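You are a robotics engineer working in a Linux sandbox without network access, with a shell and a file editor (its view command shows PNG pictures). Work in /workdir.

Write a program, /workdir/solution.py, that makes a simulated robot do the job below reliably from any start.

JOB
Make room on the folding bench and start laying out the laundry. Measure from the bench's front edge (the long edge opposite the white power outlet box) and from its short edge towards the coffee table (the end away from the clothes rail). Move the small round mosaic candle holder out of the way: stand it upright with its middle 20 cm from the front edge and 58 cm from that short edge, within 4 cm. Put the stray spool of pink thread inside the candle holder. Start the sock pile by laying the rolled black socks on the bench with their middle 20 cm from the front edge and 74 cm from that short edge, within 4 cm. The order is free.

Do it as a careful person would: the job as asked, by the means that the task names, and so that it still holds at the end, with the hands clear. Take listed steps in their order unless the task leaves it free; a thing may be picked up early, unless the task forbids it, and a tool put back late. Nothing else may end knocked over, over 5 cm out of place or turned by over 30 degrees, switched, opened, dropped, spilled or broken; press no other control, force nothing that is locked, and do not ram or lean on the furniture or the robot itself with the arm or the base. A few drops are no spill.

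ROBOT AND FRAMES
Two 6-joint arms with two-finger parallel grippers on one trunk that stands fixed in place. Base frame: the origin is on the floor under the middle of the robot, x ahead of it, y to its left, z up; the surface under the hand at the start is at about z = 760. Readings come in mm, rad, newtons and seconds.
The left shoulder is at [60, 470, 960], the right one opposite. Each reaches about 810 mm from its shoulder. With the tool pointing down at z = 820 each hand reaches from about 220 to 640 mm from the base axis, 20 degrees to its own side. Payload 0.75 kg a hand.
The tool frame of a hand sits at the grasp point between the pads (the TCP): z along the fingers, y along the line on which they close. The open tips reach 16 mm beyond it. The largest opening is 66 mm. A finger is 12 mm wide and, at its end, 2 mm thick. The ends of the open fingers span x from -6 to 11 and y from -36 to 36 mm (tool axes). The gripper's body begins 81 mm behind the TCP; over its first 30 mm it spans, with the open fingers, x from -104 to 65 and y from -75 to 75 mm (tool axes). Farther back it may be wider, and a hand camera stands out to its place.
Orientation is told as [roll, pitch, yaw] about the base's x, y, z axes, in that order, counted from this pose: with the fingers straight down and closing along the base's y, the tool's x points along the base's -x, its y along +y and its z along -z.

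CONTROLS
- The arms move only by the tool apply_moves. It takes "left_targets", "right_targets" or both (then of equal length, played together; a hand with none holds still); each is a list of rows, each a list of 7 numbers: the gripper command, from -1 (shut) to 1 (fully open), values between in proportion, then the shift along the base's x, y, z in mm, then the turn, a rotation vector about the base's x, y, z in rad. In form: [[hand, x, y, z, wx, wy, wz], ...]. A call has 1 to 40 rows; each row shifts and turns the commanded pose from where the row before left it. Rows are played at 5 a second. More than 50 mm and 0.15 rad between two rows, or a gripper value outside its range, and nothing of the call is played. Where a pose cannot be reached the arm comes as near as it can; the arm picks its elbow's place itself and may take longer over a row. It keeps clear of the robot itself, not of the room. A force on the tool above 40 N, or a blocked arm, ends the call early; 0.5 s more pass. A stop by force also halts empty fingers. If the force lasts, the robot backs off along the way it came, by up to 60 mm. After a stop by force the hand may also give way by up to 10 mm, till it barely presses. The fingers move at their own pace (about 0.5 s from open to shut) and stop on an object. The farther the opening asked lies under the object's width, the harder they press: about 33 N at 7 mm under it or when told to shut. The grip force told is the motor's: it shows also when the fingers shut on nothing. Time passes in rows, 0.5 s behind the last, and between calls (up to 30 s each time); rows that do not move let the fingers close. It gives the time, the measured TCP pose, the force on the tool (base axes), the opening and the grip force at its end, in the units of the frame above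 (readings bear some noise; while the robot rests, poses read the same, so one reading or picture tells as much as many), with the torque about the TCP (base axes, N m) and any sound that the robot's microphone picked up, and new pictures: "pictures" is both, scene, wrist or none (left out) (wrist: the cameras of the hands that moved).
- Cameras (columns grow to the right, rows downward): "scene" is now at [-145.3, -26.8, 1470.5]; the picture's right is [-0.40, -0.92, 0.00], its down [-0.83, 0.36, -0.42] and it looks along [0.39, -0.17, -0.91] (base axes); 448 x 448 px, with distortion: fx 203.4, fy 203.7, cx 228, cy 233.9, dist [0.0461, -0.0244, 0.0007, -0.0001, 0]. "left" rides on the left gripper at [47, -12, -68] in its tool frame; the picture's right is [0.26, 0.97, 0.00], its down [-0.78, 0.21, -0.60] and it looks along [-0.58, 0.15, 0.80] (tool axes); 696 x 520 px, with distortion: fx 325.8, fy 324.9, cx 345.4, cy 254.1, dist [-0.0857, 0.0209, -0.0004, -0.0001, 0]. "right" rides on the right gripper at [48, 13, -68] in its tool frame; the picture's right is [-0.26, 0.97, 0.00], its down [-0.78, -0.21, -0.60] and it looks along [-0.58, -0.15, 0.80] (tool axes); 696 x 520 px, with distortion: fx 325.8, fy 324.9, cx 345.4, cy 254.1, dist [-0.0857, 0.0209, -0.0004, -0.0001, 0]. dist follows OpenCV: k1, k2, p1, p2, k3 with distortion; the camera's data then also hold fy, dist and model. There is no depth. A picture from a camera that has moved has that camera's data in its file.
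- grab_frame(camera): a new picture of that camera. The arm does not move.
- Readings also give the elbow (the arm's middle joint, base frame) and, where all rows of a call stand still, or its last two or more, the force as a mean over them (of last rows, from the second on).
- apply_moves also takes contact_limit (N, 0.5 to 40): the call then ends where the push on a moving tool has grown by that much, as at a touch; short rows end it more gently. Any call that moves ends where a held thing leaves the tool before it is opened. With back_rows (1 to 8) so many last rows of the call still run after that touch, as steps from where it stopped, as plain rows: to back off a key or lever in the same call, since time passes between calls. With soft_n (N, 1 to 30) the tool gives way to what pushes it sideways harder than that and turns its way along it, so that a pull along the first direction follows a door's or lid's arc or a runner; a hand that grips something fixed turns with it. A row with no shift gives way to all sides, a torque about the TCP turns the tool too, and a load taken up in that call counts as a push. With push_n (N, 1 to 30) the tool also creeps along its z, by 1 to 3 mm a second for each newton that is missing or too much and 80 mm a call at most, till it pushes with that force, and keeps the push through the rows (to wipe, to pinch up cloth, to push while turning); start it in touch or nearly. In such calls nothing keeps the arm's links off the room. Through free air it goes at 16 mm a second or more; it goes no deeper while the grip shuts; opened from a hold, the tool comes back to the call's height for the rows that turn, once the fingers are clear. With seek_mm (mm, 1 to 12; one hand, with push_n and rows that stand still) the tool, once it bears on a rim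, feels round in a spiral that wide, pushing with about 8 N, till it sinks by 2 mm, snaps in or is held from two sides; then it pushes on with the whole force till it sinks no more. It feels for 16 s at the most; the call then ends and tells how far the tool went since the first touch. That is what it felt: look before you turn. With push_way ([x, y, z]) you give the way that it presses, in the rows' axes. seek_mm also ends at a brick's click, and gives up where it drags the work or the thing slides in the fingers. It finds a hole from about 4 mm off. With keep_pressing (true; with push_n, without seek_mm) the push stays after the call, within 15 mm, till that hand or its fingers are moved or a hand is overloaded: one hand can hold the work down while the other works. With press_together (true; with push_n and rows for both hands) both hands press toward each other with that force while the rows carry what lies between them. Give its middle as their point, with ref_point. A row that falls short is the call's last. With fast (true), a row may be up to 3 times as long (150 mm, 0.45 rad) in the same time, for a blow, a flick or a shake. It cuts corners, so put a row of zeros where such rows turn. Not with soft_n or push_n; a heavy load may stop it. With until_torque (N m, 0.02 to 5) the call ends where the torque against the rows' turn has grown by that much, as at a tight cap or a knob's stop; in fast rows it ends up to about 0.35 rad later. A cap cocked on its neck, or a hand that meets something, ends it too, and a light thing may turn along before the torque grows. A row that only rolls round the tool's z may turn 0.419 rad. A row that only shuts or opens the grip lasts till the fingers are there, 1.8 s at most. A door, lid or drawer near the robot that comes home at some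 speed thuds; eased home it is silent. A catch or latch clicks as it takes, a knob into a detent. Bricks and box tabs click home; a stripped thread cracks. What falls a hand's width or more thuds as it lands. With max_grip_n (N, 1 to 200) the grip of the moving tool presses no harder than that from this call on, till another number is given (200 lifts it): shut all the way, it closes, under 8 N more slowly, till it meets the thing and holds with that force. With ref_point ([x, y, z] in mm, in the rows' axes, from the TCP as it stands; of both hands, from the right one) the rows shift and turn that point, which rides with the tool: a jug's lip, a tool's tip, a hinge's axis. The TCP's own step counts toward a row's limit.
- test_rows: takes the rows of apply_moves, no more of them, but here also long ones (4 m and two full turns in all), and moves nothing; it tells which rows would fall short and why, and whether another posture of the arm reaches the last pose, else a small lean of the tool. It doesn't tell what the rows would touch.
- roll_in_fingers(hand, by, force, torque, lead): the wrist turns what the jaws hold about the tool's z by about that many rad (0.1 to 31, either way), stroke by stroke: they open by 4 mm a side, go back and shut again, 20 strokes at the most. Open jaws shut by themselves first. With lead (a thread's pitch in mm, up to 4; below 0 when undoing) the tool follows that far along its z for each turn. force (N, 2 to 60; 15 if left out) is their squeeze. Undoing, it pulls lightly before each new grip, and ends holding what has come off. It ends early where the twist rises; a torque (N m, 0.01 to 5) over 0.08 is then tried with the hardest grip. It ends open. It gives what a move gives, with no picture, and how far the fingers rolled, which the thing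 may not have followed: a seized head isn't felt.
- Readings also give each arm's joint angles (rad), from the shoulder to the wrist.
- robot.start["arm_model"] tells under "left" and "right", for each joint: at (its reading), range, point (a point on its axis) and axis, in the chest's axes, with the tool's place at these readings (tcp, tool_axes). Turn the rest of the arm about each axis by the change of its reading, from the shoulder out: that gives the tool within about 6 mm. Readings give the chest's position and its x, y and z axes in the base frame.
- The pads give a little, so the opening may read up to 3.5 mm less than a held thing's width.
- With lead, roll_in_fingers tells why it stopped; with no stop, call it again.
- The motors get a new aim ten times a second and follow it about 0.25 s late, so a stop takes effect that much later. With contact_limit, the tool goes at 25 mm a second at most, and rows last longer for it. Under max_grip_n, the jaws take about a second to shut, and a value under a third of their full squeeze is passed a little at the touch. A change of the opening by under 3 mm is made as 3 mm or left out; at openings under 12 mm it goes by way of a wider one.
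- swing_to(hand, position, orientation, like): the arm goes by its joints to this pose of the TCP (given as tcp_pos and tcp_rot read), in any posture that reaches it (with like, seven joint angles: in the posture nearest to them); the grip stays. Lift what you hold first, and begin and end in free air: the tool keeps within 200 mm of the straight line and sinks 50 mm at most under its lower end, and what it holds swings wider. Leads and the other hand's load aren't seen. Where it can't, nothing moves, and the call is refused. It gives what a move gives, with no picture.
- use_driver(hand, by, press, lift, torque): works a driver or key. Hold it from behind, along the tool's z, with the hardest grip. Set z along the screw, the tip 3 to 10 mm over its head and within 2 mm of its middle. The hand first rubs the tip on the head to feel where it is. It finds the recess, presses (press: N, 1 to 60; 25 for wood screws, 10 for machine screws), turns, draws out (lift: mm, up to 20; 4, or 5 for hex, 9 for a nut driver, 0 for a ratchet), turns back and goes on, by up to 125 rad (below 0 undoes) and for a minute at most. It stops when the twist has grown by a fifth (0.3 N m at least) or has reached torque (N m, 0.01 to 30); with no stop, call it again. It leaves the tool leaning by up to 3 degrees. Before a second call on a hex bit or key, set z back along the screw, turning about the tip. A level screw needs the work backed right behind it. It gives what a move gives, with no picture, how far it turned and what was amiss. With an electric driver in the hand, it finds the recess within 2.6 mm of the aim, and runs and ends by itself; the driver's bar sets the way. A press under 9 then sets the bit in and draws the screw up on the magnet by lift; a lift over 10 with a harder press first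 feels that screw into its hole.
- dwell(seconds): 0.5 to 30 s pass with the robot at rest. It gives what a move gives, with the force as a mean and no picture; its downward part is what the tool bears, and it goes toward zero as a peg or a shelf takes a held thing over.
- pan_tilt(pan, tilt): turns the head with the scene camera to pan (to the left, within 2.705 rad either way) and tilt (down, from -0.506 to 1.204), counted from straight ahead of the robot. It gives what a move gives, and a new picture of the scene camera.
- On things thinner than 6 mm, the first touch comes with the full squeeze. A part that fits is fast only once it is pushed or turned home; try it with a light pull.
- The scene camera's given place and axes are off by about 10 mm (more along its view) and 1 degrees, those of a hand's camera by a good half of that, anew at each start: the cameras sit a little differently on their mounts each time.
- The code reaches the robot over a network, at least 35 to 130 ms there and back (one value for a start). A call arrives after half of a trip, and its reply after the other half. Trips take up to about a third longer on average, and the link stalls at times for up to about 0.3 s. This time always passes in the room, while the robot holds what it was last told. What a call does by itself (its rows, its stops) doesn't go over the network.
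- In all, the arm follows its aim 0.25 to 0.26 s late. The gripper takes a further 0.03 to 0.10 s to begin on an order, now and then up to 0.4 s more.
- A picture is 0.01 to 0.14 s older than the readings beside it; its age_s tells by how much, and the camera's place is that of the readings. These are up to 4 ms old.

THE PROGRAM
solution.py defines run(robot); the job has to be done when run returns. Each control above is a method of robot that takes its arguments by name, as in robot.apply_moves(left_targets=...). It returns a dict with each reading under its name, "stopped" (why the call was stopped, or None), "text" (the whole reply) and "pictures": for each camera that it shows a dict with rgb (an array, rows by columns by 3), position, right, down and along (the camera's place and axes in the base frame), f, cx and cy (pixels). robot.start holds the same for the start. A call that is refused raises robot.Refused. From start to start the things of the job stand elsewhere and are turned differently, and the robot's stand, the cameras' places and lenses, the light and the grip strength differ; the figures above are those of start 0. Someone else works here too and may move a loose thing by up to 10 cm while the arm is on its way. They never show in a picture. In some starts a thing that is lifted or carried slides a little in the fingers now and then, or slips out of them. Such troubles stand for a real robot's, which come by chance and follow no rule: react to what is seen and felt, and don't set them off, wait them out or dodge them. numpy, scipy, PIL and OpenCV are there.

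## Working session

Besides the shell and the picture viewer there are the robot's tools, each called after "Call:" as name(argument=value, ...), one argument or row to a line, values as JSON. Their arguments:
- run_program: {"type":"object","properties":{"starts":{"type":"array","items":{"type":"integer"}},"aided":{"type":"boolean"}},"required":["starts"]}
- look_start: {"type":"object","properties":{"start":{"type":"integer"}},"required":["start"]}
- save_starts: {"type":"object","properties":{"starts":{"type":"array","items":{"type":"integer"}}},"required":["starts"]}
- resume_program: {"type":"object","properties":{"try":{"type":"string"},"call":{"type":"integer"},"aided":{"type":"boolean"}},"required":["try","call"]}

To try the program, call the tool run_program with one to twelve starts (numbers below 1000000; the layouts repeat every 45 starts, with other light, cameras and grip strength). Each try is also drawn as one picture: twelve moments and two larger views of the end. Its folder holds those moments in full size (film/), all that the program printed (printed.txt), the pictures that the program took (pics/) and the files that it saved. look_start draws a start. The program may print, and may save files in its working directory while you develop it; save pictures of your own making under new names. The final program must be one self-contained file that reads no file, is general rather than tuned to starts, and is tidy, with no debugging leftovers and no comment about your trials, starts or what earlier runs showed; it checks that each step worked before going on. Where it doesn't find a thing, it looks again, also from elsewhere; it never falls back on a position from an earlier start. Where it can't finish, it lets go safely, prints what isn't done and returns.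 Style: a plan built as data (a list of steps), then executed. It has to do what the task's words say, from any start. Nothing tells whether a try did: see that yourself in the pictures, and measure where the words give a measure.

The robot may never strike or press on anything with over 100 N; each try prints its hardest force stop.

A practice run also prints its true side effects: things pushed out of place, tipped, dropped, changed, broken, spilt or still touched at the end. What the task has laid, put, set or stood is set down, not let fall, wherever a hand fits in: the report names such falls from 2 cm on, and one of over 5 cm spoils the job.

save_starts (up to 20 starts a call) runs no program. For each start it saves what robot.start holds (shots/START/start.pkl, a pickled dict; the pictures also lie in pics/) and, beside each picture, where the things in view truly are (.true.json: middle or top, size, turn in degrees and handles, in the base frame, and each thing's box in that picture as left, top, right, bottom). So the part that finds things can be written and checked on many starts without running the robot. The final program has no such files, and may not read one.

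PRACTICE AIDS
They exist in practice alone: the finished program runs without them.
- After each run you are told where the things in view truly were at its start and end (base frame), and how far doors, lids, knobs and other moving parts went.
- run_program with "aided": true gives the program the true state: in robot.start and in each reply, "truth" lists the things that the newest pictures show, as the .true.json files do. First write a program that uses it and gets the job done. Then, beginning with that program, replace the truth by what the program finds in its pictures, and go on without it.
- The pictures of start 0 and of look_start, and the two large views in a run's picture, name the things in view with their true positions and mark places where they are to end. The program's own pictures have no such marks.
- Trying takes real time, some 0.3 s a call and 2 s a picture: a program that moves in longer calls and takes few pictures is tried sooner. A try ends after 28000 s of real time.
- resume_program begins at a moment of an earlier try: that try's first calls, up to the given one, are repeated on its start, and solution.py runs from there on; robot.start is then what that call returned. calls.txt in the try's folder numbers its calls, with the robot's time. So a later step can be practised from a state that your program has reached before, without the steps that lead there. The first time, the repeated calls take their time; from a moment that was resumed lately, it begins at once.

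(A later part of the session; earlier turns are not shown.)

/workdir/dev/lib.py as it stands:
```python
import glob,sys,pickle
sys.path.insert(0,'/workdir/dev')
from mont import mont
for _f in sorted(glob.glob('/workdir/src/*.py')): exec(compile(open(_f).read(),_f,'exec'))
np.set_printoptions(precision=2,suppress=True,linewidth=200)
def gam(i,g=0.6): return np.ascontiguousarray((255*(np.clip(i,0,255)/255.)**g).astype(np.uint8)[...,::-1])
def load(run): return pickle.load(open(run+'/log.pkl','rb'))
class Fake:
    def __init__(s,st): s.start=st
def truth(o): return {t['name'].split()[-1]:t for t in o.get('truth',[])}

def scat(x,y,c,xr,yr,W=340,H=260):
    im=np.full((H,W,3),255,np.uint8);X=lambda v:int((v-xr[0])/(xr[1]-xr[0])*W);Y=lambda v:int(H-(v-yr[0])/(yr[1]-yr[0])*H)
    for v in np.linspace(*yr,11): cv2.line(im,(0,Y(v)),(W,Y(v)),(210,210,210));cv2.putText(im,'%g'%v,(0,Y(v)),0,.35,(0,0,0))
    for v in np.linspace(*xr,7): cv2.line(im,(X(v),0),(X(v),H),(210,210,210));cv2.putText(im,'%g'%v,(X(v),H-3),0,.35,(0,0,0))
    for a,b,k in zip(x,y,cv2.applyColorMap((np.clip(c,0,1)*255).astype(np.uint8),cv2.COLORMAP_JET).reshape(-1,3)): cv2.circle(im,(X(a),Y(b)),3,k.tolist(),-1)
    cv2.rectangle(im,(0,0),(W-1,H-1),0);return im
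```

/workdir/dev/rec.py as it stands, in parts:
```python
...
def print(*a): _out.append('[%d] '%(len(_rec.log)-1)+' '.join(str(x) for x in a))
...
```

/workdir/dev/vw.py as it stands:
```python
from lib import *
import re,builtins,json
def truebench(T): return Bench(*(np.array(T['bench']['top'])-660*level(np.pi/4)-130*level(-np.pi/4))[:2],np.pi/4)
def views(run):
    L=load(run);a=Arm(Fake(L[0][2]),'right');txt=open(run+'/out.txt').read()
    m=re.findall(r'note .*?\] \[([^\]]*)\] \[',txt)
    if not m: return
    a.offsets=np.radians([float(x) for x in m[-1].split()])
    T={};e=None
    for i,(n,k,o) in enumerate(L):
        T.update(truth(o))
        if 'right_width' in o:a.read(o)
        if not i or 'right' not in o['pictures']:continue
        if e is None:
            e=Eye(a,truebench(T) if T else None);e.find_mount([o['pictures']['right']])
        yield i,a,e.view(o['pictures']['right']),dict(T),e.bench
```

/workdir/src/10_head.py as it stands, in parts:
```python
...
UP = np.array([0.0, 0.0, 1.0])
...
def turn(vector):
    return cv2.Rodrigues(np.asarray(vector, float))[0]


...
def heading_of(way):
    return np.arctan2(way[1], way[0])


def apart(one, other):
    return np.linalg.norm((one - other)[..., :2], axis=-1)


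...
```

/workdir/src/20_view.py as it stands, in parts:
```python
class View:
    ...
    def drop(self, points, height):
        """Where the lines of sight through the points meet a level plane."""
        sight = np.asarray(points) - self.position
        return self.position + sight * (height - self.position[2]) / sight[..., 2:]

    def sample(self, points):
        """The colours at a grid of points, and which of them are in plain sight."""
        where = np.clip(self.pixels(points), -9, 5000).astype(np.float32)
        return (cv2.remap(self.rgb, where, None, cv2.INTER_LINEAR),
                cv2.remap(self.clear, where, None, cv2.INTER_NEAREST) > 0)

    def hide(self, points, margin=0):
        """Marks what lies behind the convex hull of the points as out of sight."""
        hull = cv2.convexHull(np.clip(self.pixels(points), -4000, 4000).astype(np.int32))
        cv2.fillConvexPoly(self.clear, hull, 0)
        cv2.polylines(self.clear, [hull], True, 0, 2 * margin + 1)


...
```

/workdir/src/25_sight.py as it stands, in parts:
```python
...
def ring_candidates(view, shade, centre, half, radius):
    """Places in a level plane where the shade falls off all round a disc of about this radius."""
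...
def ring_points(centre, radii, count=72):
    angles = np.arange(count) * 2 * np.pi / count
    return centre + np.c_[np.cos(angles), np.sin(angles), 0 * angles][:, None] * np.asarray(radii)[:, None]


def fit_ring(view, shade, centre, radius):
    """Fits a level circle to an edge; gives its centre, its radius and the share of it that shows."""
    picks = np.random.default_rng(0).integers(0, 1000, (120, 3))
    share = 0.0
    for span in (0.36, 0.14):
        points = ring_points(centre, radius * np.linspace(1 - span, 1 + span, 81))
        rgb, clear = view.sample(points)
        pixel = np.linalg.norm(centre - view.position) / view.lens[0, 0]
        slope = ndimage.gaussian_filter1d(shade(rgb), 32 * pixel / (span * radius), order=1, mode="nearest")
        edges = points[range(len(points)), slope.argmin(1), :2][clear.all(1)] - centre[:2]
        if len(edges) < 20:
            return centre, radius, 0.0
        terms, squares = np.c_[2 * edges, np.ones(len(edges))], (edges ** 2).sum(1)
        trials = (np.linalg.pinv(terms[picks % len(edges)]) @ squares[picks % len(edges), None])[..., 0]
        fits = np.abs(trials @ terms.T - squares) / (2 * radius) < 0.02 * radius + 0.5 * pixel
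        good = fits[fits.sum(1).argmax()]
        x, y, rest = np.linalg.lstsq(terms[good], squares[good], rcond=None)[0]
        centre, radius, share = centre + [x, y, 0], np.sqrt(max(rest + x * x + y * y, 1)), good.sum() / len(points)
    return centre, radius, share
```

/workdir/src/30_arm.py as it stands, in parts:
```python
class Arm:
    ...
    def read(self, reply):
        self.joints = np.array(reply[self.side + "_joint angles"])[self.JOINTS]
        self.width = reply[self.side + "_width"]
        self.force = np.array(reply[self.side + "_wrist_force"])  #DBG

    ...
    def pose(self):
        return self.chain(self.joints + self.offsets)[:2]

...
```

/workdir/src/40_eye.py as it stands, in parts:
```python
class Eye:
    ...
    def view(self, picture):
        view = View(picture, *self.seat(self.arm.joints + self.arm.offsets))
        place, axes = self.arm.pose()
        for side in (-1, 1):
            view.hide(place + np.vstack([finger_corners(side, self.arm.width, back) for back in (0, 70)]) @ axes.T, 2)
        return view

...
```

```bash
cd /workdir && cat > dev/t29.py <<'EOF'
from vw import *
for run in sorted(glob.glob('runs/009_*')):
    txt=open(run+'/out.txt').read();m=re.search(r'\[(\d+)\] SNAP over',txt)
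    if not m: continue
    k=int(m[1]);hand=np.array([float(x) for x in re.search(r'in hand \[(.*)\]',txt)[1].split()])
    print(run,hand)
    for i,a,v,T,B in views(run):
        if i not in(k-2,k,k+8):continue
        p,R=a.pose();top=p+R@hand;Z=turn(UP*heading_of(np.cross(R[:,1],UP)))
        c,r,s=fit_ring(v,paleness,top,14.1);t3=v.position+(c-v.position)*14.1/r
        v.hide(np.vstack([ring_points(c-h*UP,[14.5])[:,0] for h in(0,43)]),1)
        d=np.array(T['holder']['centre'])-T['spool']['centre'];g=np.r_[(c+d)[:2],828]
        h,hr,hs=fit_ring(v,darkness,g,18.7)
        print('  ',i,'top',(c-top)@Z,round(r,1),round(s,2),'ztop err',round(top[2]-T['spool']['centre'][2]-21.5,1),'mouth err',(h-g)@Z,round(hr,1),round(hs,2),'lean',round(np.arccos(-R[2,2]),2))
EOF
sed -i 's/^import re,builtins,json/import re,builtins,json/' dev/vw.py; python3 dev/t29.py
```

```text
runs/009_start1 [ 5.49 -2.33  8.67]
   77 top [0.78 2.68 0.  ] 14.3 0.57 ztop err 0.6 mouth err [ 2.63 -0.21  0.  ] 18.6 0.86 lean 0.2
   79 top [0.77 2.54 0.  ] 14.4 0.54 ztop err 1.2 mouth err [2.37 0.03 0.  ] 19.0 0.51 lean 0.19
   87 top [0.74 2.73 0.  ] 14.5 0.58 ztop err 0.1 mouth err [0. 0. 0.] 18.7 0.0 lean 0.2
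runs/009_start12 [4.3  0.75 7.51]
   70 top [-1.7  -0.36  0.  ] 14.4 0.44 ztop err 2.1 mouth err [ 3.52 -1.06  0.  ] 18.6 0.99 lean 0.21
   72 top [-1.52 -0.06  0.  ] 14.3 0.5 ztop err 2.7 mouth err [ 3.29 -1.59  0.  ] 19.0 0.43 lean 0.2
   80 top [-1.86 -0.15  0.  ] 14.2 0.54 ztop err 2.1 mouth err [0. 0. 0.] 18.7 0.0 lean 0.21
runs/009_start14 [ 4.81 -1.54  8.96]
   66 top [0.34 1.78 0.  ] 13.9 0.43 ztop err -1.6 mouth err [ 0.59 -1.01  0.  ] 18.6 0.83 lean 0.01
   68 top [0.26 1.82 0.  ] 13.8 0.46 ztop err -2.3 mouth err [0. 0. 0.] 18.7 0.0 lean 0.01
   76 top [1.03 1.64 0.  ] 14.6 0.6 ztop err -1.3 mouth err [0. 0. 0.] 18.7 0.0 lean 0.01
runs/009_start18 [ 0.09 -1.02 10.01]
   65 top [1.46 1.39 0.  ] 14.2 0.43 ztop err -0.6 mouth err [-0.05 -1.69  0.  ] 18.0 0.9 lean 0.59
   67 top [-1.44  2.2   0.  ] 17.3 0.28 ztop err -1.6 mouth err [ 2.71 -1.48  0.  ] 18.3 0.67 lean 0.59
   75 top [1.26 1.2  0.  ] 14.1 0.39 ztop err -0.7 mouth err [0. 0. 0.] 18.7 0.0 lean 0.59
runs/009_start25 [ 3.28 -0.11  9.99]
   71 top [-0.32 -0.12  0.  ] 15.5 0.47 ztop err -5.7 mouth err [-3.6  -1.11  0.  ] 17.8 0.99 lean 0.4
   73 top [-0.35 -0.1   0.  ] 15.4 0.49 ztop err -4.5 mouth err [-1.36 -0.09  0.  ] 18.5 0.57 lean 0.39
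   81 top [-0.18 -0.18  0.  ] 15.8 0.46 ztop err -4.2 mouth err [0. 0. 0.] 18.7 0.0 lean 0.4
runs/009_start3 [ 0.45 -1.77  4.78]
   59 top [0.48 1.61 0.  ] 15.0 0.39 ztop err -0.9 mouth err [ 0.08 -1.34  0.  ] 18.5 1.0 lean 0.08
   61 top [0.74 1.67 0.  ] 15.0 0.38 ztop err -1.5 mouth err [ 0.29 -1.05  0.  ] 18.9 0.58 lean 0.09
   69 top [0.43 1.37 0.  ] 15.1 0.42 ztop err -1.2 mouth err [0. 0. 0.] 18.7 0.0 lean 0.09
runs/009_start4 [2.48 0.31 9.81]
   91 top [0.39 0.02 0.  ] 14.2 0.57 ztop err 0.9 mouth err [ 1.68 -0.9   0.  ] 18.7 0.92 lean 0.2
   93 top [0.35 0.04 0.  ] 14.1 0.56 ztop err 0.2 mouth err [0. 0. 0.] 18.7 0.0 lean 0.19
   101 top [0.36 0.03 0.  ] 14.3 0.57 ztop err 1.0 mouth err [0. 0. 0.] 18.7 0.0 lean 0.19
runs/009_start5 [ 4.77 -1.17  8.09]
   64 top [-1.34  2.48  0.  ] 13.6 0.44 ztop err -0.7 mouth err [ 1.27 -1.24  0.  ] 18.7 0.99 lean 0.01
   66 top [-1.63  2.63  0.  ] 13.4 0.39 ztop err -1.0 mouth err [0. 0. 0.] 18.7 0.0 lean 0.01
   74 top [-0.83  2.26  0.  ] 14.2 0.51 ztop err 0.3 mouth err [0. 0. 0.] 18.7 0.0 lean 0.0
runs/009_start7 [ 1.81 -0.96 10.21]
   68 top [-2.58  1.11  0.  ] 13.6 0.46 ztop err 0.8 mouth err [3.99 0.13 0.  ] 18.4 0.86 lean 0.6
   70 top [-2.54  1.25  0.  ] 13.5 0.32 ztop err 1.8 mouth err [0. 0. 0.] 18.7 0.0 lean 0.6
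   78 top [-2.83  1.9   0.  ] 13.2 0.46 ztop err 0.8 mouth err [0. 0. 0.] 18.7 0.0 lean 0.6
runs/009_start9 [ 0.74 -0.56 11.38]
   77 top [2.89 0.51 0.  ] 14.3 0.51 ztop err -2.8 mouth err [-2.23 -1.14  0.  ] 18.6 0.89 lean 0.59
   79 top [4.41 0.13 0.  ] 13.3 0.5 ztop err -2.1 mouth err [-3.41  0.22  0.  ] 18.3 0.67 lean 0.6
   87 top [-0.4  -0.11  0.  ] 17.3 0.29 ztop err -2.2 mouth err [0. 0. 0.] 18.7 0.0 lean 0.6
```

```bash
cd /workdir && cat > dev/t30.py <<'EOF'
from vw import *
S={'pale':paleness}
for k in(.3,.45,.55): S[k]=lambda rgb,k=k:np.sqrt(np.maximum(rgb[...,2]-k*rgb[...,0],0)+6)/3
A={k:[] for k in S};H={k:[] for k in S}
for run in sorted(glob.glob('runs/009_*')):
    for i,a,v,T,B in views(run):
        if 'spool' not in T or i>100 or T['spool']['tilt']>5: continue
        top=np.array(T['spool']['centre'])+21.5*UP
        if 'holder' in T and apart(top,np.array(T['holder']['centre']))<20 and top[2]<815: continue
        d=np.linalg.norm(top-v.position);hand=25<a.width<28
        if d>330 or v.sample(ring_points(top,[16]))[1].mean()<(.3 if hand else .95): continue
        for k,f in S.items():
            cs=ring_candidates(v,f,top,15,14.1)[:2]
            c,r,s=max([fit_ring(v,f,c,14.1) for c in cs]+[(top,14.1,0)],key=lambda x:x[2])
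            (H if hand else A)[k].append([s,r,d])
for X in(A,H):
  for k in S:
    x=np.array(X[k]);n=x[:,2]<170;print(k,len(x),'share',np.percentile(x[:,0],[0,5,25,50]),'r near',np.percentile(x[n,1],[5,25,50,75,95]),'far',np.percentile(x[~n,1],[5,50,95]) if (~n).any() else '')
EOF
python3 dev/t30.py
```

```text
pale 80 share [0.57 0.71 0.9  0.96] r near [13.35 13.69 13.96 14.19 14.53] far [13.78 14.15 14.86]
0.3 80 share [0.67 0.74 0.87 0.96] r near [11.25 13.7  14.02 14.21 14.54] far [13.81 14.19 14.9 ]
0.45 80 share [0.67 0.72 0.87 0.96] r near [11.34 13.76 14.15 14.23 14.52] far [13.95 14.34 14.95]
0.55 80 share [0.71 0.72 0.88 0.96] r near [13.47 13.76 13.96 14.27 14.64] far [13.91 14.29 14.94]
pale 53 share [0.   0.34 0.46 0.51] r near [ 8.39  9.   10.77 14.1  14.72] far 
0.3 53 share [0.32 0.35 0.47 0.53] r near [ 8.51  9.13 13.22 14.29 15.78] far 
0.45 53 share [0.29 0.36 0.47 0.56] r near [ 8.49  9.07 10.33 14.21 15.54] far 
0.55 53 share [0.35 0.36 0.47 0.57] r near [ 8.41  8.95  9.51 14.17 15.43] far 
```

```bash
cd /workdir && python3 - <<'EOF'
s=open('src/25_sight.py').read()
s=s.replace('''def fit_ring(view, shade, centre, radius):
    """Fits a level circle to an edge; gives its centre, its radius and the share of it that shows."""''','''def fit_ring(view, shade, centre, radius, thickness):
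    """Fits a level disc to an edge; gives its top's centre, its radius and the share of its edge that shows."""''')
s=s.replace('''        edges = points[range(len(points)), slope.argmin(1), :2][clear.all(1)] - centre[:2]
''','''        edges = points[range(len(points)), slope.argmin(1)][clear.all(1)]
        facing = ((edges - centre) * (view.position - edges)).sum(1, keepdims=True) > 0
        edges = (view.drop(edges, centre[2] - thickness * facing) - centre)[:, :2]
''')
open('src/25_sight.py','w').write(s)
EOF
cat > dev/t30.py <<'EOF'
from vw import *
W=lambda k:(lambda rgb:np.sqrt(np.maximum(rgb[...,2]-k*rgb[...,0],0)+6)/3)
S={(k,t):(W(k),t) for k in(0,.4) for t in (0,2,3,4,5)}
A={k:[] for k in S};H={k:[] for k in S}
for run in sorted(glob.glob('runs/009_*')):
    for i,a,v,T,B in views(run):
        if 'spool' not in T or i>100 or T['spool']['tilt']>5: continue
        top=np.array(T['spool']['centre'])+21.5*UP
        if 'holder' in T and apart(top,np.array(T['holder']['centre']))<20 and top[2]<815: continue
        d=np.linalg.norm(top-v.position);hand=25<a.width<28
        if hand: top=a.pose()[0]+a.pose()[1]@[3,0,9]
        if d>330 or v.sample(ring_points(top,[16]))[1].mean()<(.3 if hand else .95): continue
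        for k,(f,t) in S.items():
            cs=[top] if hand else ring_candidates(v,f,top,15,14.1)[:2]
            c,r,s=max([x for x in [fit_ring(v,f,c,14.1,t) for c in cs] if x[1]>12]+[(top,14.1,0)],key=lambda x:x[2])
            (H if hand else A)[k].append([s,r,d])
for X in(A,H):
  for k in S:
    x=np.array(X[k]);n=x[:,2]<170;print(k,len(x),'share',np.percentile(x[:,0],[0,5,25,50]),'r near',np.percentile(x[n,1],[5,25,50,75,95]),'far',np.percentile(x[~n,1],[5,50,95]) if (~n).any() else '')
EOF
python3 dev/t30.py
```

```text
(0, 0) 80 share [0.56 0.71 0.9  0.96] r near [13.36 13.65 13.95 14.19 14.53] far [13.77 14.15 14.88]
(0, 2) 80 share [0.   0.59 0.72 0.86] r near [12.41 13.19 13.84 14.04 14.33] far [12.67 13.49 14.2 ]
(0, 3) 80 share [0.   0.57 0.65 0.77] r near [13.43 13.67 13.88 14.   14.24] far [12.33 13.57 14.23]
(0, 4) 80 share [0.47 0.54 0.6  0.71] r near [13.24 13.47 13.71 13.88 14.  ] far [12.58 13.69 14.15]
(0, 5) 80 share [0.38 0.53 0.57 0.64] r near [13.11 13.4  13.62 13.83 13.96] far [12.81 13.68 13.99]
(0.4, 0) 80 share [0.64 0.72 0.88 0.97] r near [13.56 13.83 14.13 14.3  14.6 ] far [13.85 14.25 14.87]
(0.4, 2) 80 share [0.43 0.63 0.72 0.87] r near [12.73 13.69 14.02 14.09 14.23] far [12.52 13.67 14.17]
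(0.4, 3) 80 share [0.   0.54 0.66 0.81] r near [13.11 13.55 13.81 14.01 14.11] far [12.59 13.73 14.24]
(0.4, 4) 80 share [0.43 0.54 0.6  0.71] r near [13.3  13.53 13.81 13.97 14.05] far [12.85 13.83 14.05]
(0.4, 5) 80 share [0.39 0.51 0.57 0.64] r near [13.11 13.44 13.67 13.87 13.96] far [13.21 13.77 13.96]
(0, 0) 53 share [0.   0.15 0.38 0.46] r near [12.99 14.03 14.39 15.12 16.55] far 
(0, 2) 53 share [0.   0.   0.42 0.47] r near [12.34 13.38 13.87 14.1  14.46] far 
(0, 3) 53 share [0.   0.   0.   0.47] r near [12.69 13.54 13.82 14.1  14.32] far 
(0, 4) 53 share [0.   0.   0.   0.42] r near [12.34 13.26 13.51 14.1  14.1 ] far 
(0, 5) 53 share [0.   0.   0.31 0.38] r near [12.14 12.76 13.23 13.98 14.1 ] far 
(0.4, 0) 53 share [0.   0.15 0.36 0.47] r near [13.43 14.31 14.5  15.14 16.87] far 
(0.4, 2) 53 share [0.   0.   0.46 0.51] r near [12.25 13.51 14.   14.15 14.8 ] far 
(0.4, 3) 53 share [0.   0.   0.   0.51] r near [12.89 13.68 13.91 14.1  14.81] far 
(0.4, 4) 53 share [0.   0.   0.36 0.44] r near [12.41 13.33 13.57 14.06 14.1 ] far 
(0.4, 5) 53 share [0.   0.   0.33 0.42] r near [12.21 12.69 13.25 13.58 14.1 ] far 
```

```bash
cd /workdir && ls . src dev runs && wc -l src/* && cat src/10_head.py src/20_view.py src/25_sight.py
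```

```text
.:
dev
pics
runs
shots
solution.py
src
start0
view

dev:
base.py
build.sh
cal.py
exp_cal.py
exp_g.py
exp_h.py
geo.py
lag.pkl
lib.py
mont.py
o.sh
obs.pkl
pics.py
pp.py
rec.py
summ.py
t1.py
t10.py
t11.py
t12.py
t13.py
t14.py
t15.py
t16.py
t17.py
t18.py
t19.py
t2.py
t20.py
t21.py
t22.py
t23.py
t24.py
t25.py
t26.py
t27.py
t28.py
t29.py
t3.py
t30.py
t4.py
t5.py
t6.py
t7.py
t8.py
t9.py
vw.py

runs:
003_start3
004_start3
005_start0
006_start12
006_start16
006_start2
006_start3
006_start32
006_start5
007_start12
007_start15
007_start16
007_start5
008_start0
008_start12
008_start2
008_start9
009_start0
009_start1
009_start12
009_start14
009_start18
009_start25
009_start3
009_start4
009_start5
009_start6
009_start7
009_start9

src:
10_head.py
20_view.py
25_sight.py
26_things.py
27_bench.py
30_arm.py
40_eye.py
50_grips.py
60_work.py
70_plan.py
   48 src/10_head.py
   51 src/20_view.py
   98 src/25_sight.py
  103 src/26_things.py
   90 src/27_bench.py
  127 src/30_arm.py
   82 src/40_eye.py
   46 src/50_grips.py
  266 src/60_work.py
   36 src/70_plan.py
  947 total
from collections import namedtuple

import cv2
import numpy as np
from scipy import ndimage
from scipy.optimize import least_squares
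from scipy.spatial.transform import Rotation
from scipy.stats import siegelslopes

BENCH_Z = 760.0
UP = np.array([0.0, 0.0, 1.0])
OPEN = 66.0
TIP = 16.0


class Trouble(Exception):
    """A move or a look did not go as planned."""


def turn(vector):
    return cv2.Rodrigues(np.asarray(vector, float))[0]


def turn_between(start, end):
    return Rotation.from_matrix(end @ start.T).as_rotvec()


def unit(vector):
    return vector / np.linalg.norm(vector, axis=-1, keepdims=True)


def level(heading):
    return np.array([np.cos(heading), np.sin(heading), 0.0])


def heading_of(way):
    return np.arctan2(way[1], way[0])


def apart(one, other):
    return np.linalg.norm((one - other)[..., :2], axis=-1)


def tool_axes(heading, lean=0.0, roll=0.0):
    """Fingers down, leaning toward the heading, or rolled so that they point to its left."""
    return turn(UP * heading) @ turn([0, -lean, 0]) @ turn([roll, 0, 0]) @ np.diag([-1.0, 1.0, -1.0])


class View:
    """A picture together with the place and axes of the camera that took it."""

    def __init__(self, picture, position=None, axes=None):
        self.rgb = picture["rgb"].astype(np.float32)
        self.lens = np.array([[picture["f"], 0, picture["cx"]],
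                              [0, picture.get("fy", picture["f"]), picture["cy"]], [0, 0, 1.0]])
        self.dist = np.array(picture.get("dist", np.zeros(5)), float)
        self.position = np.array(picture["position"]) if position is None else position
        self.axes = np.transpose([picture[k] for k in ("right", "down", "along")]) if axes is None else axes
        self.clear = np.ones(self.rgb.shape[:2], np.uint8)

    def pixels(self, points):
        local = (np.asarray(points) - self.position) @ self.axes
        x, y = np.moveaxis(local[..., :2] / np.maximum(local[..., 2:], 1.0), -1, 0)
        k1, k2, p1, p2, k3 = self.dist
        r = np.minimum(x * x + y * y, 2.8)
        gain = 1 + r * (k1 + r * (k2 + r * k3))
        bent = np.stack([x * gain + 2 * p1 * x * y + p2 * (r + 2 * x * x),
                         y * gain + 2 * p2 * x * y + p1 * (r + 2 * y * y)], -1)
        return bent * np.diag(self.lens)[:2] + self.lens[:2, 2]

    def rays(self, pixels):
        flat = cv2.undistortPoints(np.array(pixels, float).reshape(-1, 1, 2), self.lens, self.dist)[:, 0]
        return unit(np.c_[flat, np.ones(len(flat))]) @ self.axes.T

    def drop(self, points, height):
        """Where the lines of sight through the points meet a level plane."""
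        sight = np.asarray(points) - self.position
        return self.position + sight * (height - self.position[2]) / sight[..., 2:]

    def sample(self, points):
        """The colours at a grid of points, and which of them are in plain sight."""
        where = np.clip(self.pixels(points), -9, 5000).astype(np.float32)
        return (cv2.remap(self.rgb, where, None, cv2.INTER_LINEAR),
                cv2.remap(self.clear, where, None, cv2.INTER_NEAREST) > 0)

    def hide(self, points, margin=0):
        """Marks what lies behind the convex hull of the points as out of sight."""
        hull = cv2.convexHull(np.clip(self.pixels(points), -4000, 4000).astype(np.int32))
        cv2.fillConvexPoly(self.clear, hull, 0)
        cv2.polylines(self.clear, [hull], True, 0, 2 * margin + 1)


def grid(centre, half, cell):
    """A level square of points; rows run along y and columns along x."""
    steps = np.arange(-half, half + cell / 2, cell)
    x, y = np.meshgrid(steps, steps)
    return centre + np.stack([x, y, 0 * x], -1)


def finger_corners(side, width, back):
    """The corners of one finger's cross section, this far behind its tip, in tool axes."""
    near, far = 8.7 + 0.203 * back, -1.3 - 0.363 * back
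    inner, outer = side * (width / 2 + 0.102 * back), side * (width / 2 + 1.7 + 0.437 * back)
    return np.array([[x, y, TIP - back] for x, y in ((near, outer), (near, inner), (far, inner), (far, outer))])


def locate_camera(view, width):
    """Corrects a hand camera's pose, given in tool axes, by the outline of the open fingers."""
    points, ways = [], []
    for side in (-1, 1):
        tip, middle, root = (finger_corners(side, width, back) for back in (0, 28, 40))
        for start, end in ((middle[0], tip[0]), (tip[1], tip[2]), (tip[2], root[2])):
            points += list(np.linspace(start, end, 12)[1:-1])
            ways += [-side * unit(end - start)] * 10
    points, ways = np.array(points) - view.position, np.array(ways)
    grey = ndimage.gaussian_filter(view.rgb.mean(2), 1) + 8

    def outline(shift, twist=(0, 0, 0)):
        here, ahead = (view.pixels(view.position + (p - shift[..., None, :]) @ turn(twist))
                       for p in (points, points + ways))
        return here, unit(ahead - here)[..., ::-1] * [1, -1]

    def shade(pixels):
        return ndimage.map_coordinates(grey, [pixels[..., 1], pixels[..., 0]], order=1, mode="nearest")

    def misfit(error, edges, outward):
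        gaps = ((outline(error[:3], error[3:] / 100)[0] - edges) * outward).sum(1)
        return np.r_[gaps / 0.3, error[3:]]

    shifts = np.stack(np.meshgrid(*[np.arange(-20, 20.1, 1.25)] * 3), -1).reshape(-1, 3)
    here, outward = outline(shifts)
    contrast = np.clip(np.log(shade(here + 5 * outward) / shade(here - 5 * outward)), -0.6, 0.6)
    error = np.r_[shifts[contrast.mean(1).argmax()], 0, 0, 0]
    for span in (10, 4):
        here, outward = outline(error[:3], error[3:] / 100)
        across = here[:, None] + outward[:, None] * np.arange(-span, span, 0.2)[:, None]
        edges = across[range(len(here)), ndimage.gaussian_filter1d(shade(across), 4, order=1).argmax(1)]
        fit = least_squares(misfit, error, args=(edges, outward), loss="soft_l1")
        error = fit.x
    if np.mean(np.abs(fit.fun) < 2.5) < 0.75:
        return None
    return view.position + error[:3], turn(error[3:] / 100) @ view.axes


def darkness(rgb):
    return -np.log(np.minimum(rgb.max(-1), 70) + 14)


def paleness(rgb):
    return np.sqrt(rgb[..., 2] + 1) / 4


def ring_candidates(view, shade, centre, half, radius):
    """Places in a level plane where the shade falls off all round a disc of about this radius."""
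    points = grid(centre, half + 1.3 * radius, 1.25)
    rgb, clear = view.sample(points)
    slope = np.array([ndimage.gaussian_filter(shade(rgb), 1.2, order=order) for order in ((1, 0), (0, 1))])
    slope *= ndimage.binary_erosion(clear, iterations=2) / (np.hypot(*slope) + 0.03)
    offsets = np.mgrid[-24:25, -24:25] * 1.25
    distance = np.hypot(*offsets) + 1e-6
    score = 0
    for size in radius * np.array([0.8, 0.9, 1.0, 1.1, 1.2]):
        band = np.exp(-(distance - size) ** 2)
        kernels = -offsets / distance * band / band.sum()
        score = np.maximum(score, sum(cv2.filter2D(s, -1, k) for s, k in zip(slope, kernels)))
    peaks = (score == ndimage.maximum_filter(score, 7)) & (score > 0.28)
    return points[peaks][np.argsort(-score[peaks])[:8]]


def ring_points(centre, radii, count=72):
    angles = np.arange(count) * 2 * np.pi / count
    return centre + np.c_[np.cos(angles), np.sin(angles), 0 * angles][:, None] * np.asarray(radii)[:, None]


def fit_ring(view, shade, centre, radius, thickness):
    """Fits a level disc to an edge; gives its top's centre, its radius and the share of its edge that shows."""
    picks = np.random.default_rng(0).integers(0, 1000, (120, 3))
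    share = 0.0
    for span in (0.36, 0.14):
        points = ring_points(centre, radius * np.linspace(1 - span, 1 + span, 81))
        rgb, clear = view.sample(points)
        pixel = np.linalg.norm(centre - view.position) / view.lens[0, 0]
        slope = ndimage.gaussian_filter1d(shade(rgb), 32 * pixel / (span * radius), order=1, mode="nearest")
        edges = points[range(len(points)), slope.argmin(1)][clear.all(1)]
        facing = ((edges - centre) * (view.position - edges)).sum(1, keepdims=True) > 0
        edges = (view.drop(edges, centre[2] - thickness * facing) - centre)[:, :2]
        if len(edges) < 20:
            return centre, radius, 0.0
        terms, squares = np.c_[2 * edges, np.ones(len(edges))], (edges ** 2).sum(1)
        trials = (np.linalg.pinv(terms[picks % len(edges)]) @ squares[picks % len(edges), None])[..., 0]
        fits = np.abs(trials @ terms.T - squares) / (2 * radius) < 0.02 * radius + 0.5 * pixel
        good = fits[fits.sum(1).argmax()]
        x, y, rest = np.linalg.lstsq(terms[good], squares[good], rcond=None)[0]
        centre, radius, share = centre + [x, y, 0], np.sqrt(max(rest + x * x + y * y, 1)), good.sum() / len(points)
    return centre, radius, share
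```

```bash
cd /workdir && cat src/26_things.py src/27_bench.py
```

```text
HOLDER, SPOOL, SOCKS = "candle holder", "thread spool", "rolled socks"
SOCKS_SIZE = np.array([85.0, 61.0, 46.0])
RADIUS = {HOLDER: 39.0, SPOOL: 14.1, SOCKS: SOCKS_SIZE[0] / 2}
HEIGHT = {HOLDER: 68.0, SPOOL: 43.0, SOCKS: SOCKS_SIZE[2]}
MOUTH_RADIUS = 18.7


def is_mouth(view, centre, radius):
    """The holder's mouth is black within, and ringed by speckled glass."""
    inside, seen_inside = view.sample(ring_points(centre, radius * np.linspace(0.5, 0.9, 6)))
    around, seen_around = view.sample(ring_points(centre, radius * np.linspace(1.15, 1.6, 6)))
    if min(seen_inside.mean(), seen_around.mean()) < 0.4:
        return False
    black = np.percentile(inside[seen_inside].mean(-1), 20)
    dull, bright = np.percentile(around[seen_around].mean(-1), [15, 85])
    return black < 0.4 * dull and dull > 12 and bright > 1.3 * dull


def is_pink(rgb):
    red, green, blue = np.moveaxis(rgb, -1, 0) + 4
    return (red > 1.55 * green) & (blue > 0.74 * green) & (red > 35)


def is_flange(view, centre, radius):
    """The spool's top is an even pale disc with a hole, over pink thread wherever the side shows."""
    disc, seen = view.sample(ring_points(centre, radius * np.linspace(0.45, 0.75, 5)))
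    hole, _ = view.sample(ring_points(centre, radius * np.array([0.0, 0.1]), 8))
    if seen.mean() < 0.6:
        return False
    red, _, blue = np.median(disc[seen], 0)
    dull, bright = np.percentile(disc[seen][:, 2], [10, 90])
    if blue < max(20, 0.58 * red) or bright > 1.7 * dull or hole[..., 2].min() > 0.88 * dull:
        return False
    sight = unit(view.position - centre)
    flank = centre + 0.85 * radius * unit(sight * [1, 1, 0]) - np.outer(np.linspace(14, 36, 12), UP)
    thread, seen = view.sample(flank[None])
    return sight[2] > 0.95 or not seen.all() or is_pink(thread).any()


RINGS = {HOLDER: (darkness, is_mouth, MOUTH_RADIUS), SPOOL: (paleness, is_flange, RADIUS[SPOOL])}


def find_top(view, name, near, half, bench):
    """The centre of an upright holder's or spool's round top, at the distance that its size gives."""
    shade, confirm, radius = RINGS[name]
    best, most = None, 0.62
    for guess in ring_candidates(view, shade, np.r_[near[:2], BENCH_Z + HEIGHT[name]], half, radius):
        if bench.holds(guess) and np.linalg.norm(guess - view.position) < 420:
            centre, size, share = fit_ring(view, shade, guess, radius)
            if share > most and 0.8 < size / radius < 1.25 and confirm(view, centre, size):
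                best, most = view.position + (centre - view.position) * radius / size, share
    return best


def woodiness(view, rgb):
    """Above zero on wood, lit or shaded, and below zero on black and grey things."""
    wood = np.percentile(view.rgb[::8, ::8, 0] - view.rgb[::8, ::8, 2], 85)
    return rgb[..., 0] - rgb[..., 2] - 0.33 * wood


def speckle(view, centre):
    """How unevenly bright a patch is: cloth has about 0.01 and mosaic over 0.06."""
    rgb, clear = view.sample(grid(centre, 14, 1))
    shade = np.log(np.where(clear, rgb.mean(-1), np.median(rgb)) + 10)
    return np.std(ndimage.gaussian_filter(shade, 1.5) - ndimage.gaussian_filter(shade, 4))


def socks_gaps(pose, lines):
    """How far each line of sight, given as a row of points, passes from socks at x, y and heading."""
    local = (lines - [pose[0], pose[1], BENCH_Z + SOCKS_SIZE[2] / 2]) @ turn(UP * pose[2])
    return 30 * (np.linalg.norm(2 * local / SOCKS_SIZE, 2.5, axis=-1).min(1) - 1)


def outline(view, centre, bench):
    """The points at which the dark around a centre first gives way to the bench's wood."""
    points = ring_points(centre, np.arange(10, 75, 0.5), 60)
    rgb, clear = view.sample(points)
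    clear &= bench.holds(view.drop(points, BENCH_Z))
    wood = ndimage.gaussian_filter1d(woodiness(view, rgb), 2, mode="nearest") > 0
    first = range(len(points)), (wood | ~clear).argmax(1)
    return points[first][wood[first] & clear[first]]


def find_socks(view, near, half, bench):
    """The middle and the heading of an evenly dark lump with the outline of the rolled socks."""
    points = grid(np.r_[near[:2], BENCH_Z + SOCKS_SIZE[2] / 2], half + 50, 2.5)
    rgb, clear = view.sample(points)
    dark = (ndimage.gaussian_filter(woodiness(view, rgb), 1) < 0) & clear & bench.holds(points, -20)
    depth = ndimage.gaussian_filter(2.5 * ndimage.distance_transform_edt(dark), 1.5)
    best, most = None, 30
    for guess in points[(depth == ndimage.maximum_filter(depth, 5)) & (depth > 18) & (depth < 42)]:
        edges = outline(view, guess, bench)
        if len(edges) <= most or speckle(view, guess) > 0.05:
            continue
        lines = np.stack([view.drop(edges, BENCH_Z + height) for height in np.linspace(0, SOCKS_SIZE[2], 31)], 1)
        fit = min((least_squares(socks_gaps, np.r_[guess[:2], heading], args=(lines,), loss="cauchy", f_scale=2,
                                 x_scale=[1, 1, 0.03]) for heading in (0, 1, 2)), key=lambda fit: fit.cost)
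        count = np.sum(np.abs(fit.fun) < 2.5)
        if count > max(most, 0.78 * len(edges)):
            best, most = (np.r_[fit.x[:2], guess[2]], fit.x[2]), count
    return best


class Bench:
    """The bench's top, counted from the corner of its front edge and its coffee table end.

    The robot works at the front edge, and seen from there the coffee table end is the right one.
    """

    SIZE = np.array([1830.0, 950.0])

    def __init__(self, x, y, heading, length=SIZE[0], depth=SIZE[1]):
        self.corner = np.array([x, y, BENCH_Z])
        self.ways = np.array([level(heading), level(heading - np.pi / 2)])
        self.size = np.array([length, depth])

    def point(self, from_end, from_front):
        return self.corner + np.stack([from_end, from_front], -1) @ self.ways

    def measure(self, points):
        return (points - self.corner) @ self.ways.T

    def holds(self, points, margin=0.0):
        measures = self.measure(points)
        return ((measures > margin) & (measures < self.size - margin)).all(-1)

    def edges(self):
        """The ends and the outward normal of the front, back, near short and far short edge."""
        (along, across), (length, depth) = self.ways, self.ways * self.size[:, None]
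        a, b, c, d = self.corner, self.corner + length, self.corner + depth, self.corner + length + depth
        return [(a, b, -across), (c, d, across), (a, c, -along), (b, d, along)]


def rough_bench(views):
    """The corner and heading of the bench-sized rectangle whose outline best borders yellow wood."""
    cell = 12.0
    length, depth = (Bench.SIZE / cell).round().astype(int)
    steps = np.arange(-2400, 2400, cell)
    samples = [view.sample(grid(UP * BENCH_Z, 2400, cell)[:-1, :-1]) for view in views]
    count = sum(clear.astype(float) for _, clear in samples)
    wood = sum((rgb[..., 1] - rgb[..., 2]) * clear for rgb, clear in samples) / np.where(count, count, np.nan)
    best = (-np.inf,)
    for heading in np.radians(np.arange(0, 180, 1.0)):
        points = Bench(0, 0, heading).point(*np.meshgrid(steps, steps[steps > 0]))
        plan = cv2.remap(wood, ((points[..., :2] + 2400) / cell).astype(np.float32), None, cv2.INTER_LINEAR,
                         borderValue=np.nan)
        rise = [np.nan_to_num(np.clip(np.roll(plan, -2, axis) - np.roll(plan, 2, axis), -10, 10)) for axis in (0, 1)]
        long, short = np.cumsum(rise[0], 1), np.cumsum(rise[1], 0)
        long, short = long[:, length:] - long[:, :-length], short[depth:] - short[:-depth]
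        score = (long[:-depth] - ndimage.minimum_filter1d(long, 11, 0)[depth:]
                 + short[:, :-length] - ndimage.minimum_filter1d(short, 25, 1)[:, length:])
        best = max(best, (score.max(), *points[np.unravel_index(score.argmax(), score.shape)][:2], heading))
    return np.array(best[1:])


def edge_rays(view, start, end, outward, span):
    """Lines of sight, in camera axes, to where the wood ends near an expected edge."""
    points = np.linspace(start, end, 62)[1:-1, None] + outward * np.arange(-span, span, 0.5)[:, None]
    rgb, clear = view.sample(points)
    slope = ndimage.gaussian_filter1d(rgb[..., 1] - 0.6 * rgb[..., 2], 5, order=1, mode="nearest")
    steepest = slope.argmin(1)
    good = clear.all(1) & (slope.min(1) < -0.15) & (rgb[..., 1] - rgb[..., 2] > 6).all(1)
    return unit(points[range(len(points)), steepest][good] - view.position) @ view.axes


def find_bench(pictures):
    """Fits the bench and the head camera's seat on its mount to the edges in several pictures."""
    given = [View(picture) for picture in pictures]
    spread = np.array([8, 8, 12, 0.012, 0.012, 0.012, 1e3, 1e3, 1, 30, 30])
    expected = np.r_[np.zeros(6), rough_bench(given), Bench.SIZE]

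    def seats(guess):
        return [(view.position + view.axes @ guess[:3], view.axes @ turn(guess[3:6])) for view in given]

    def misfit(guess, sights):
        edges = Bench(*guess[6:]).edges()
        gaps = [rays @ axes.T @ unit(np.cross(start - position, end - position)) / 0.002
                for (position, axes), seen in zip(seats(guess), sights) for (start, end, _), rays in zip(edges, seen)]
        return np.concatenate([0.3 * np.arcsinh(gap) for gap in gaps] + [(guess - expected) / spread])

    guess = expected
    for span in (60, 25, 15):
        sights = [[edge_rays(View(picture, *seat), *edge, span) for edge in Bench(*guess[6:]).edges()]
                  for picture, seat in zip(pictures, seats(guess))]
        fit = least_squares(misfit, guess, args=(sights,), x_scale=spread)
        guess = fit.x
    front, _, end, _ = np.sum([[len(rays) for rays in seen] for seen in sights], 0)
    print("bench", guess, front, end, np.mean(np.abs(fit.fun) < 0.4))  #DBG
    if min(front, end) < 25 or np.mean(np.abs(fit.fun) < 0.4) < 0.6:
        return None
    return Bench(*guess[6:])
```

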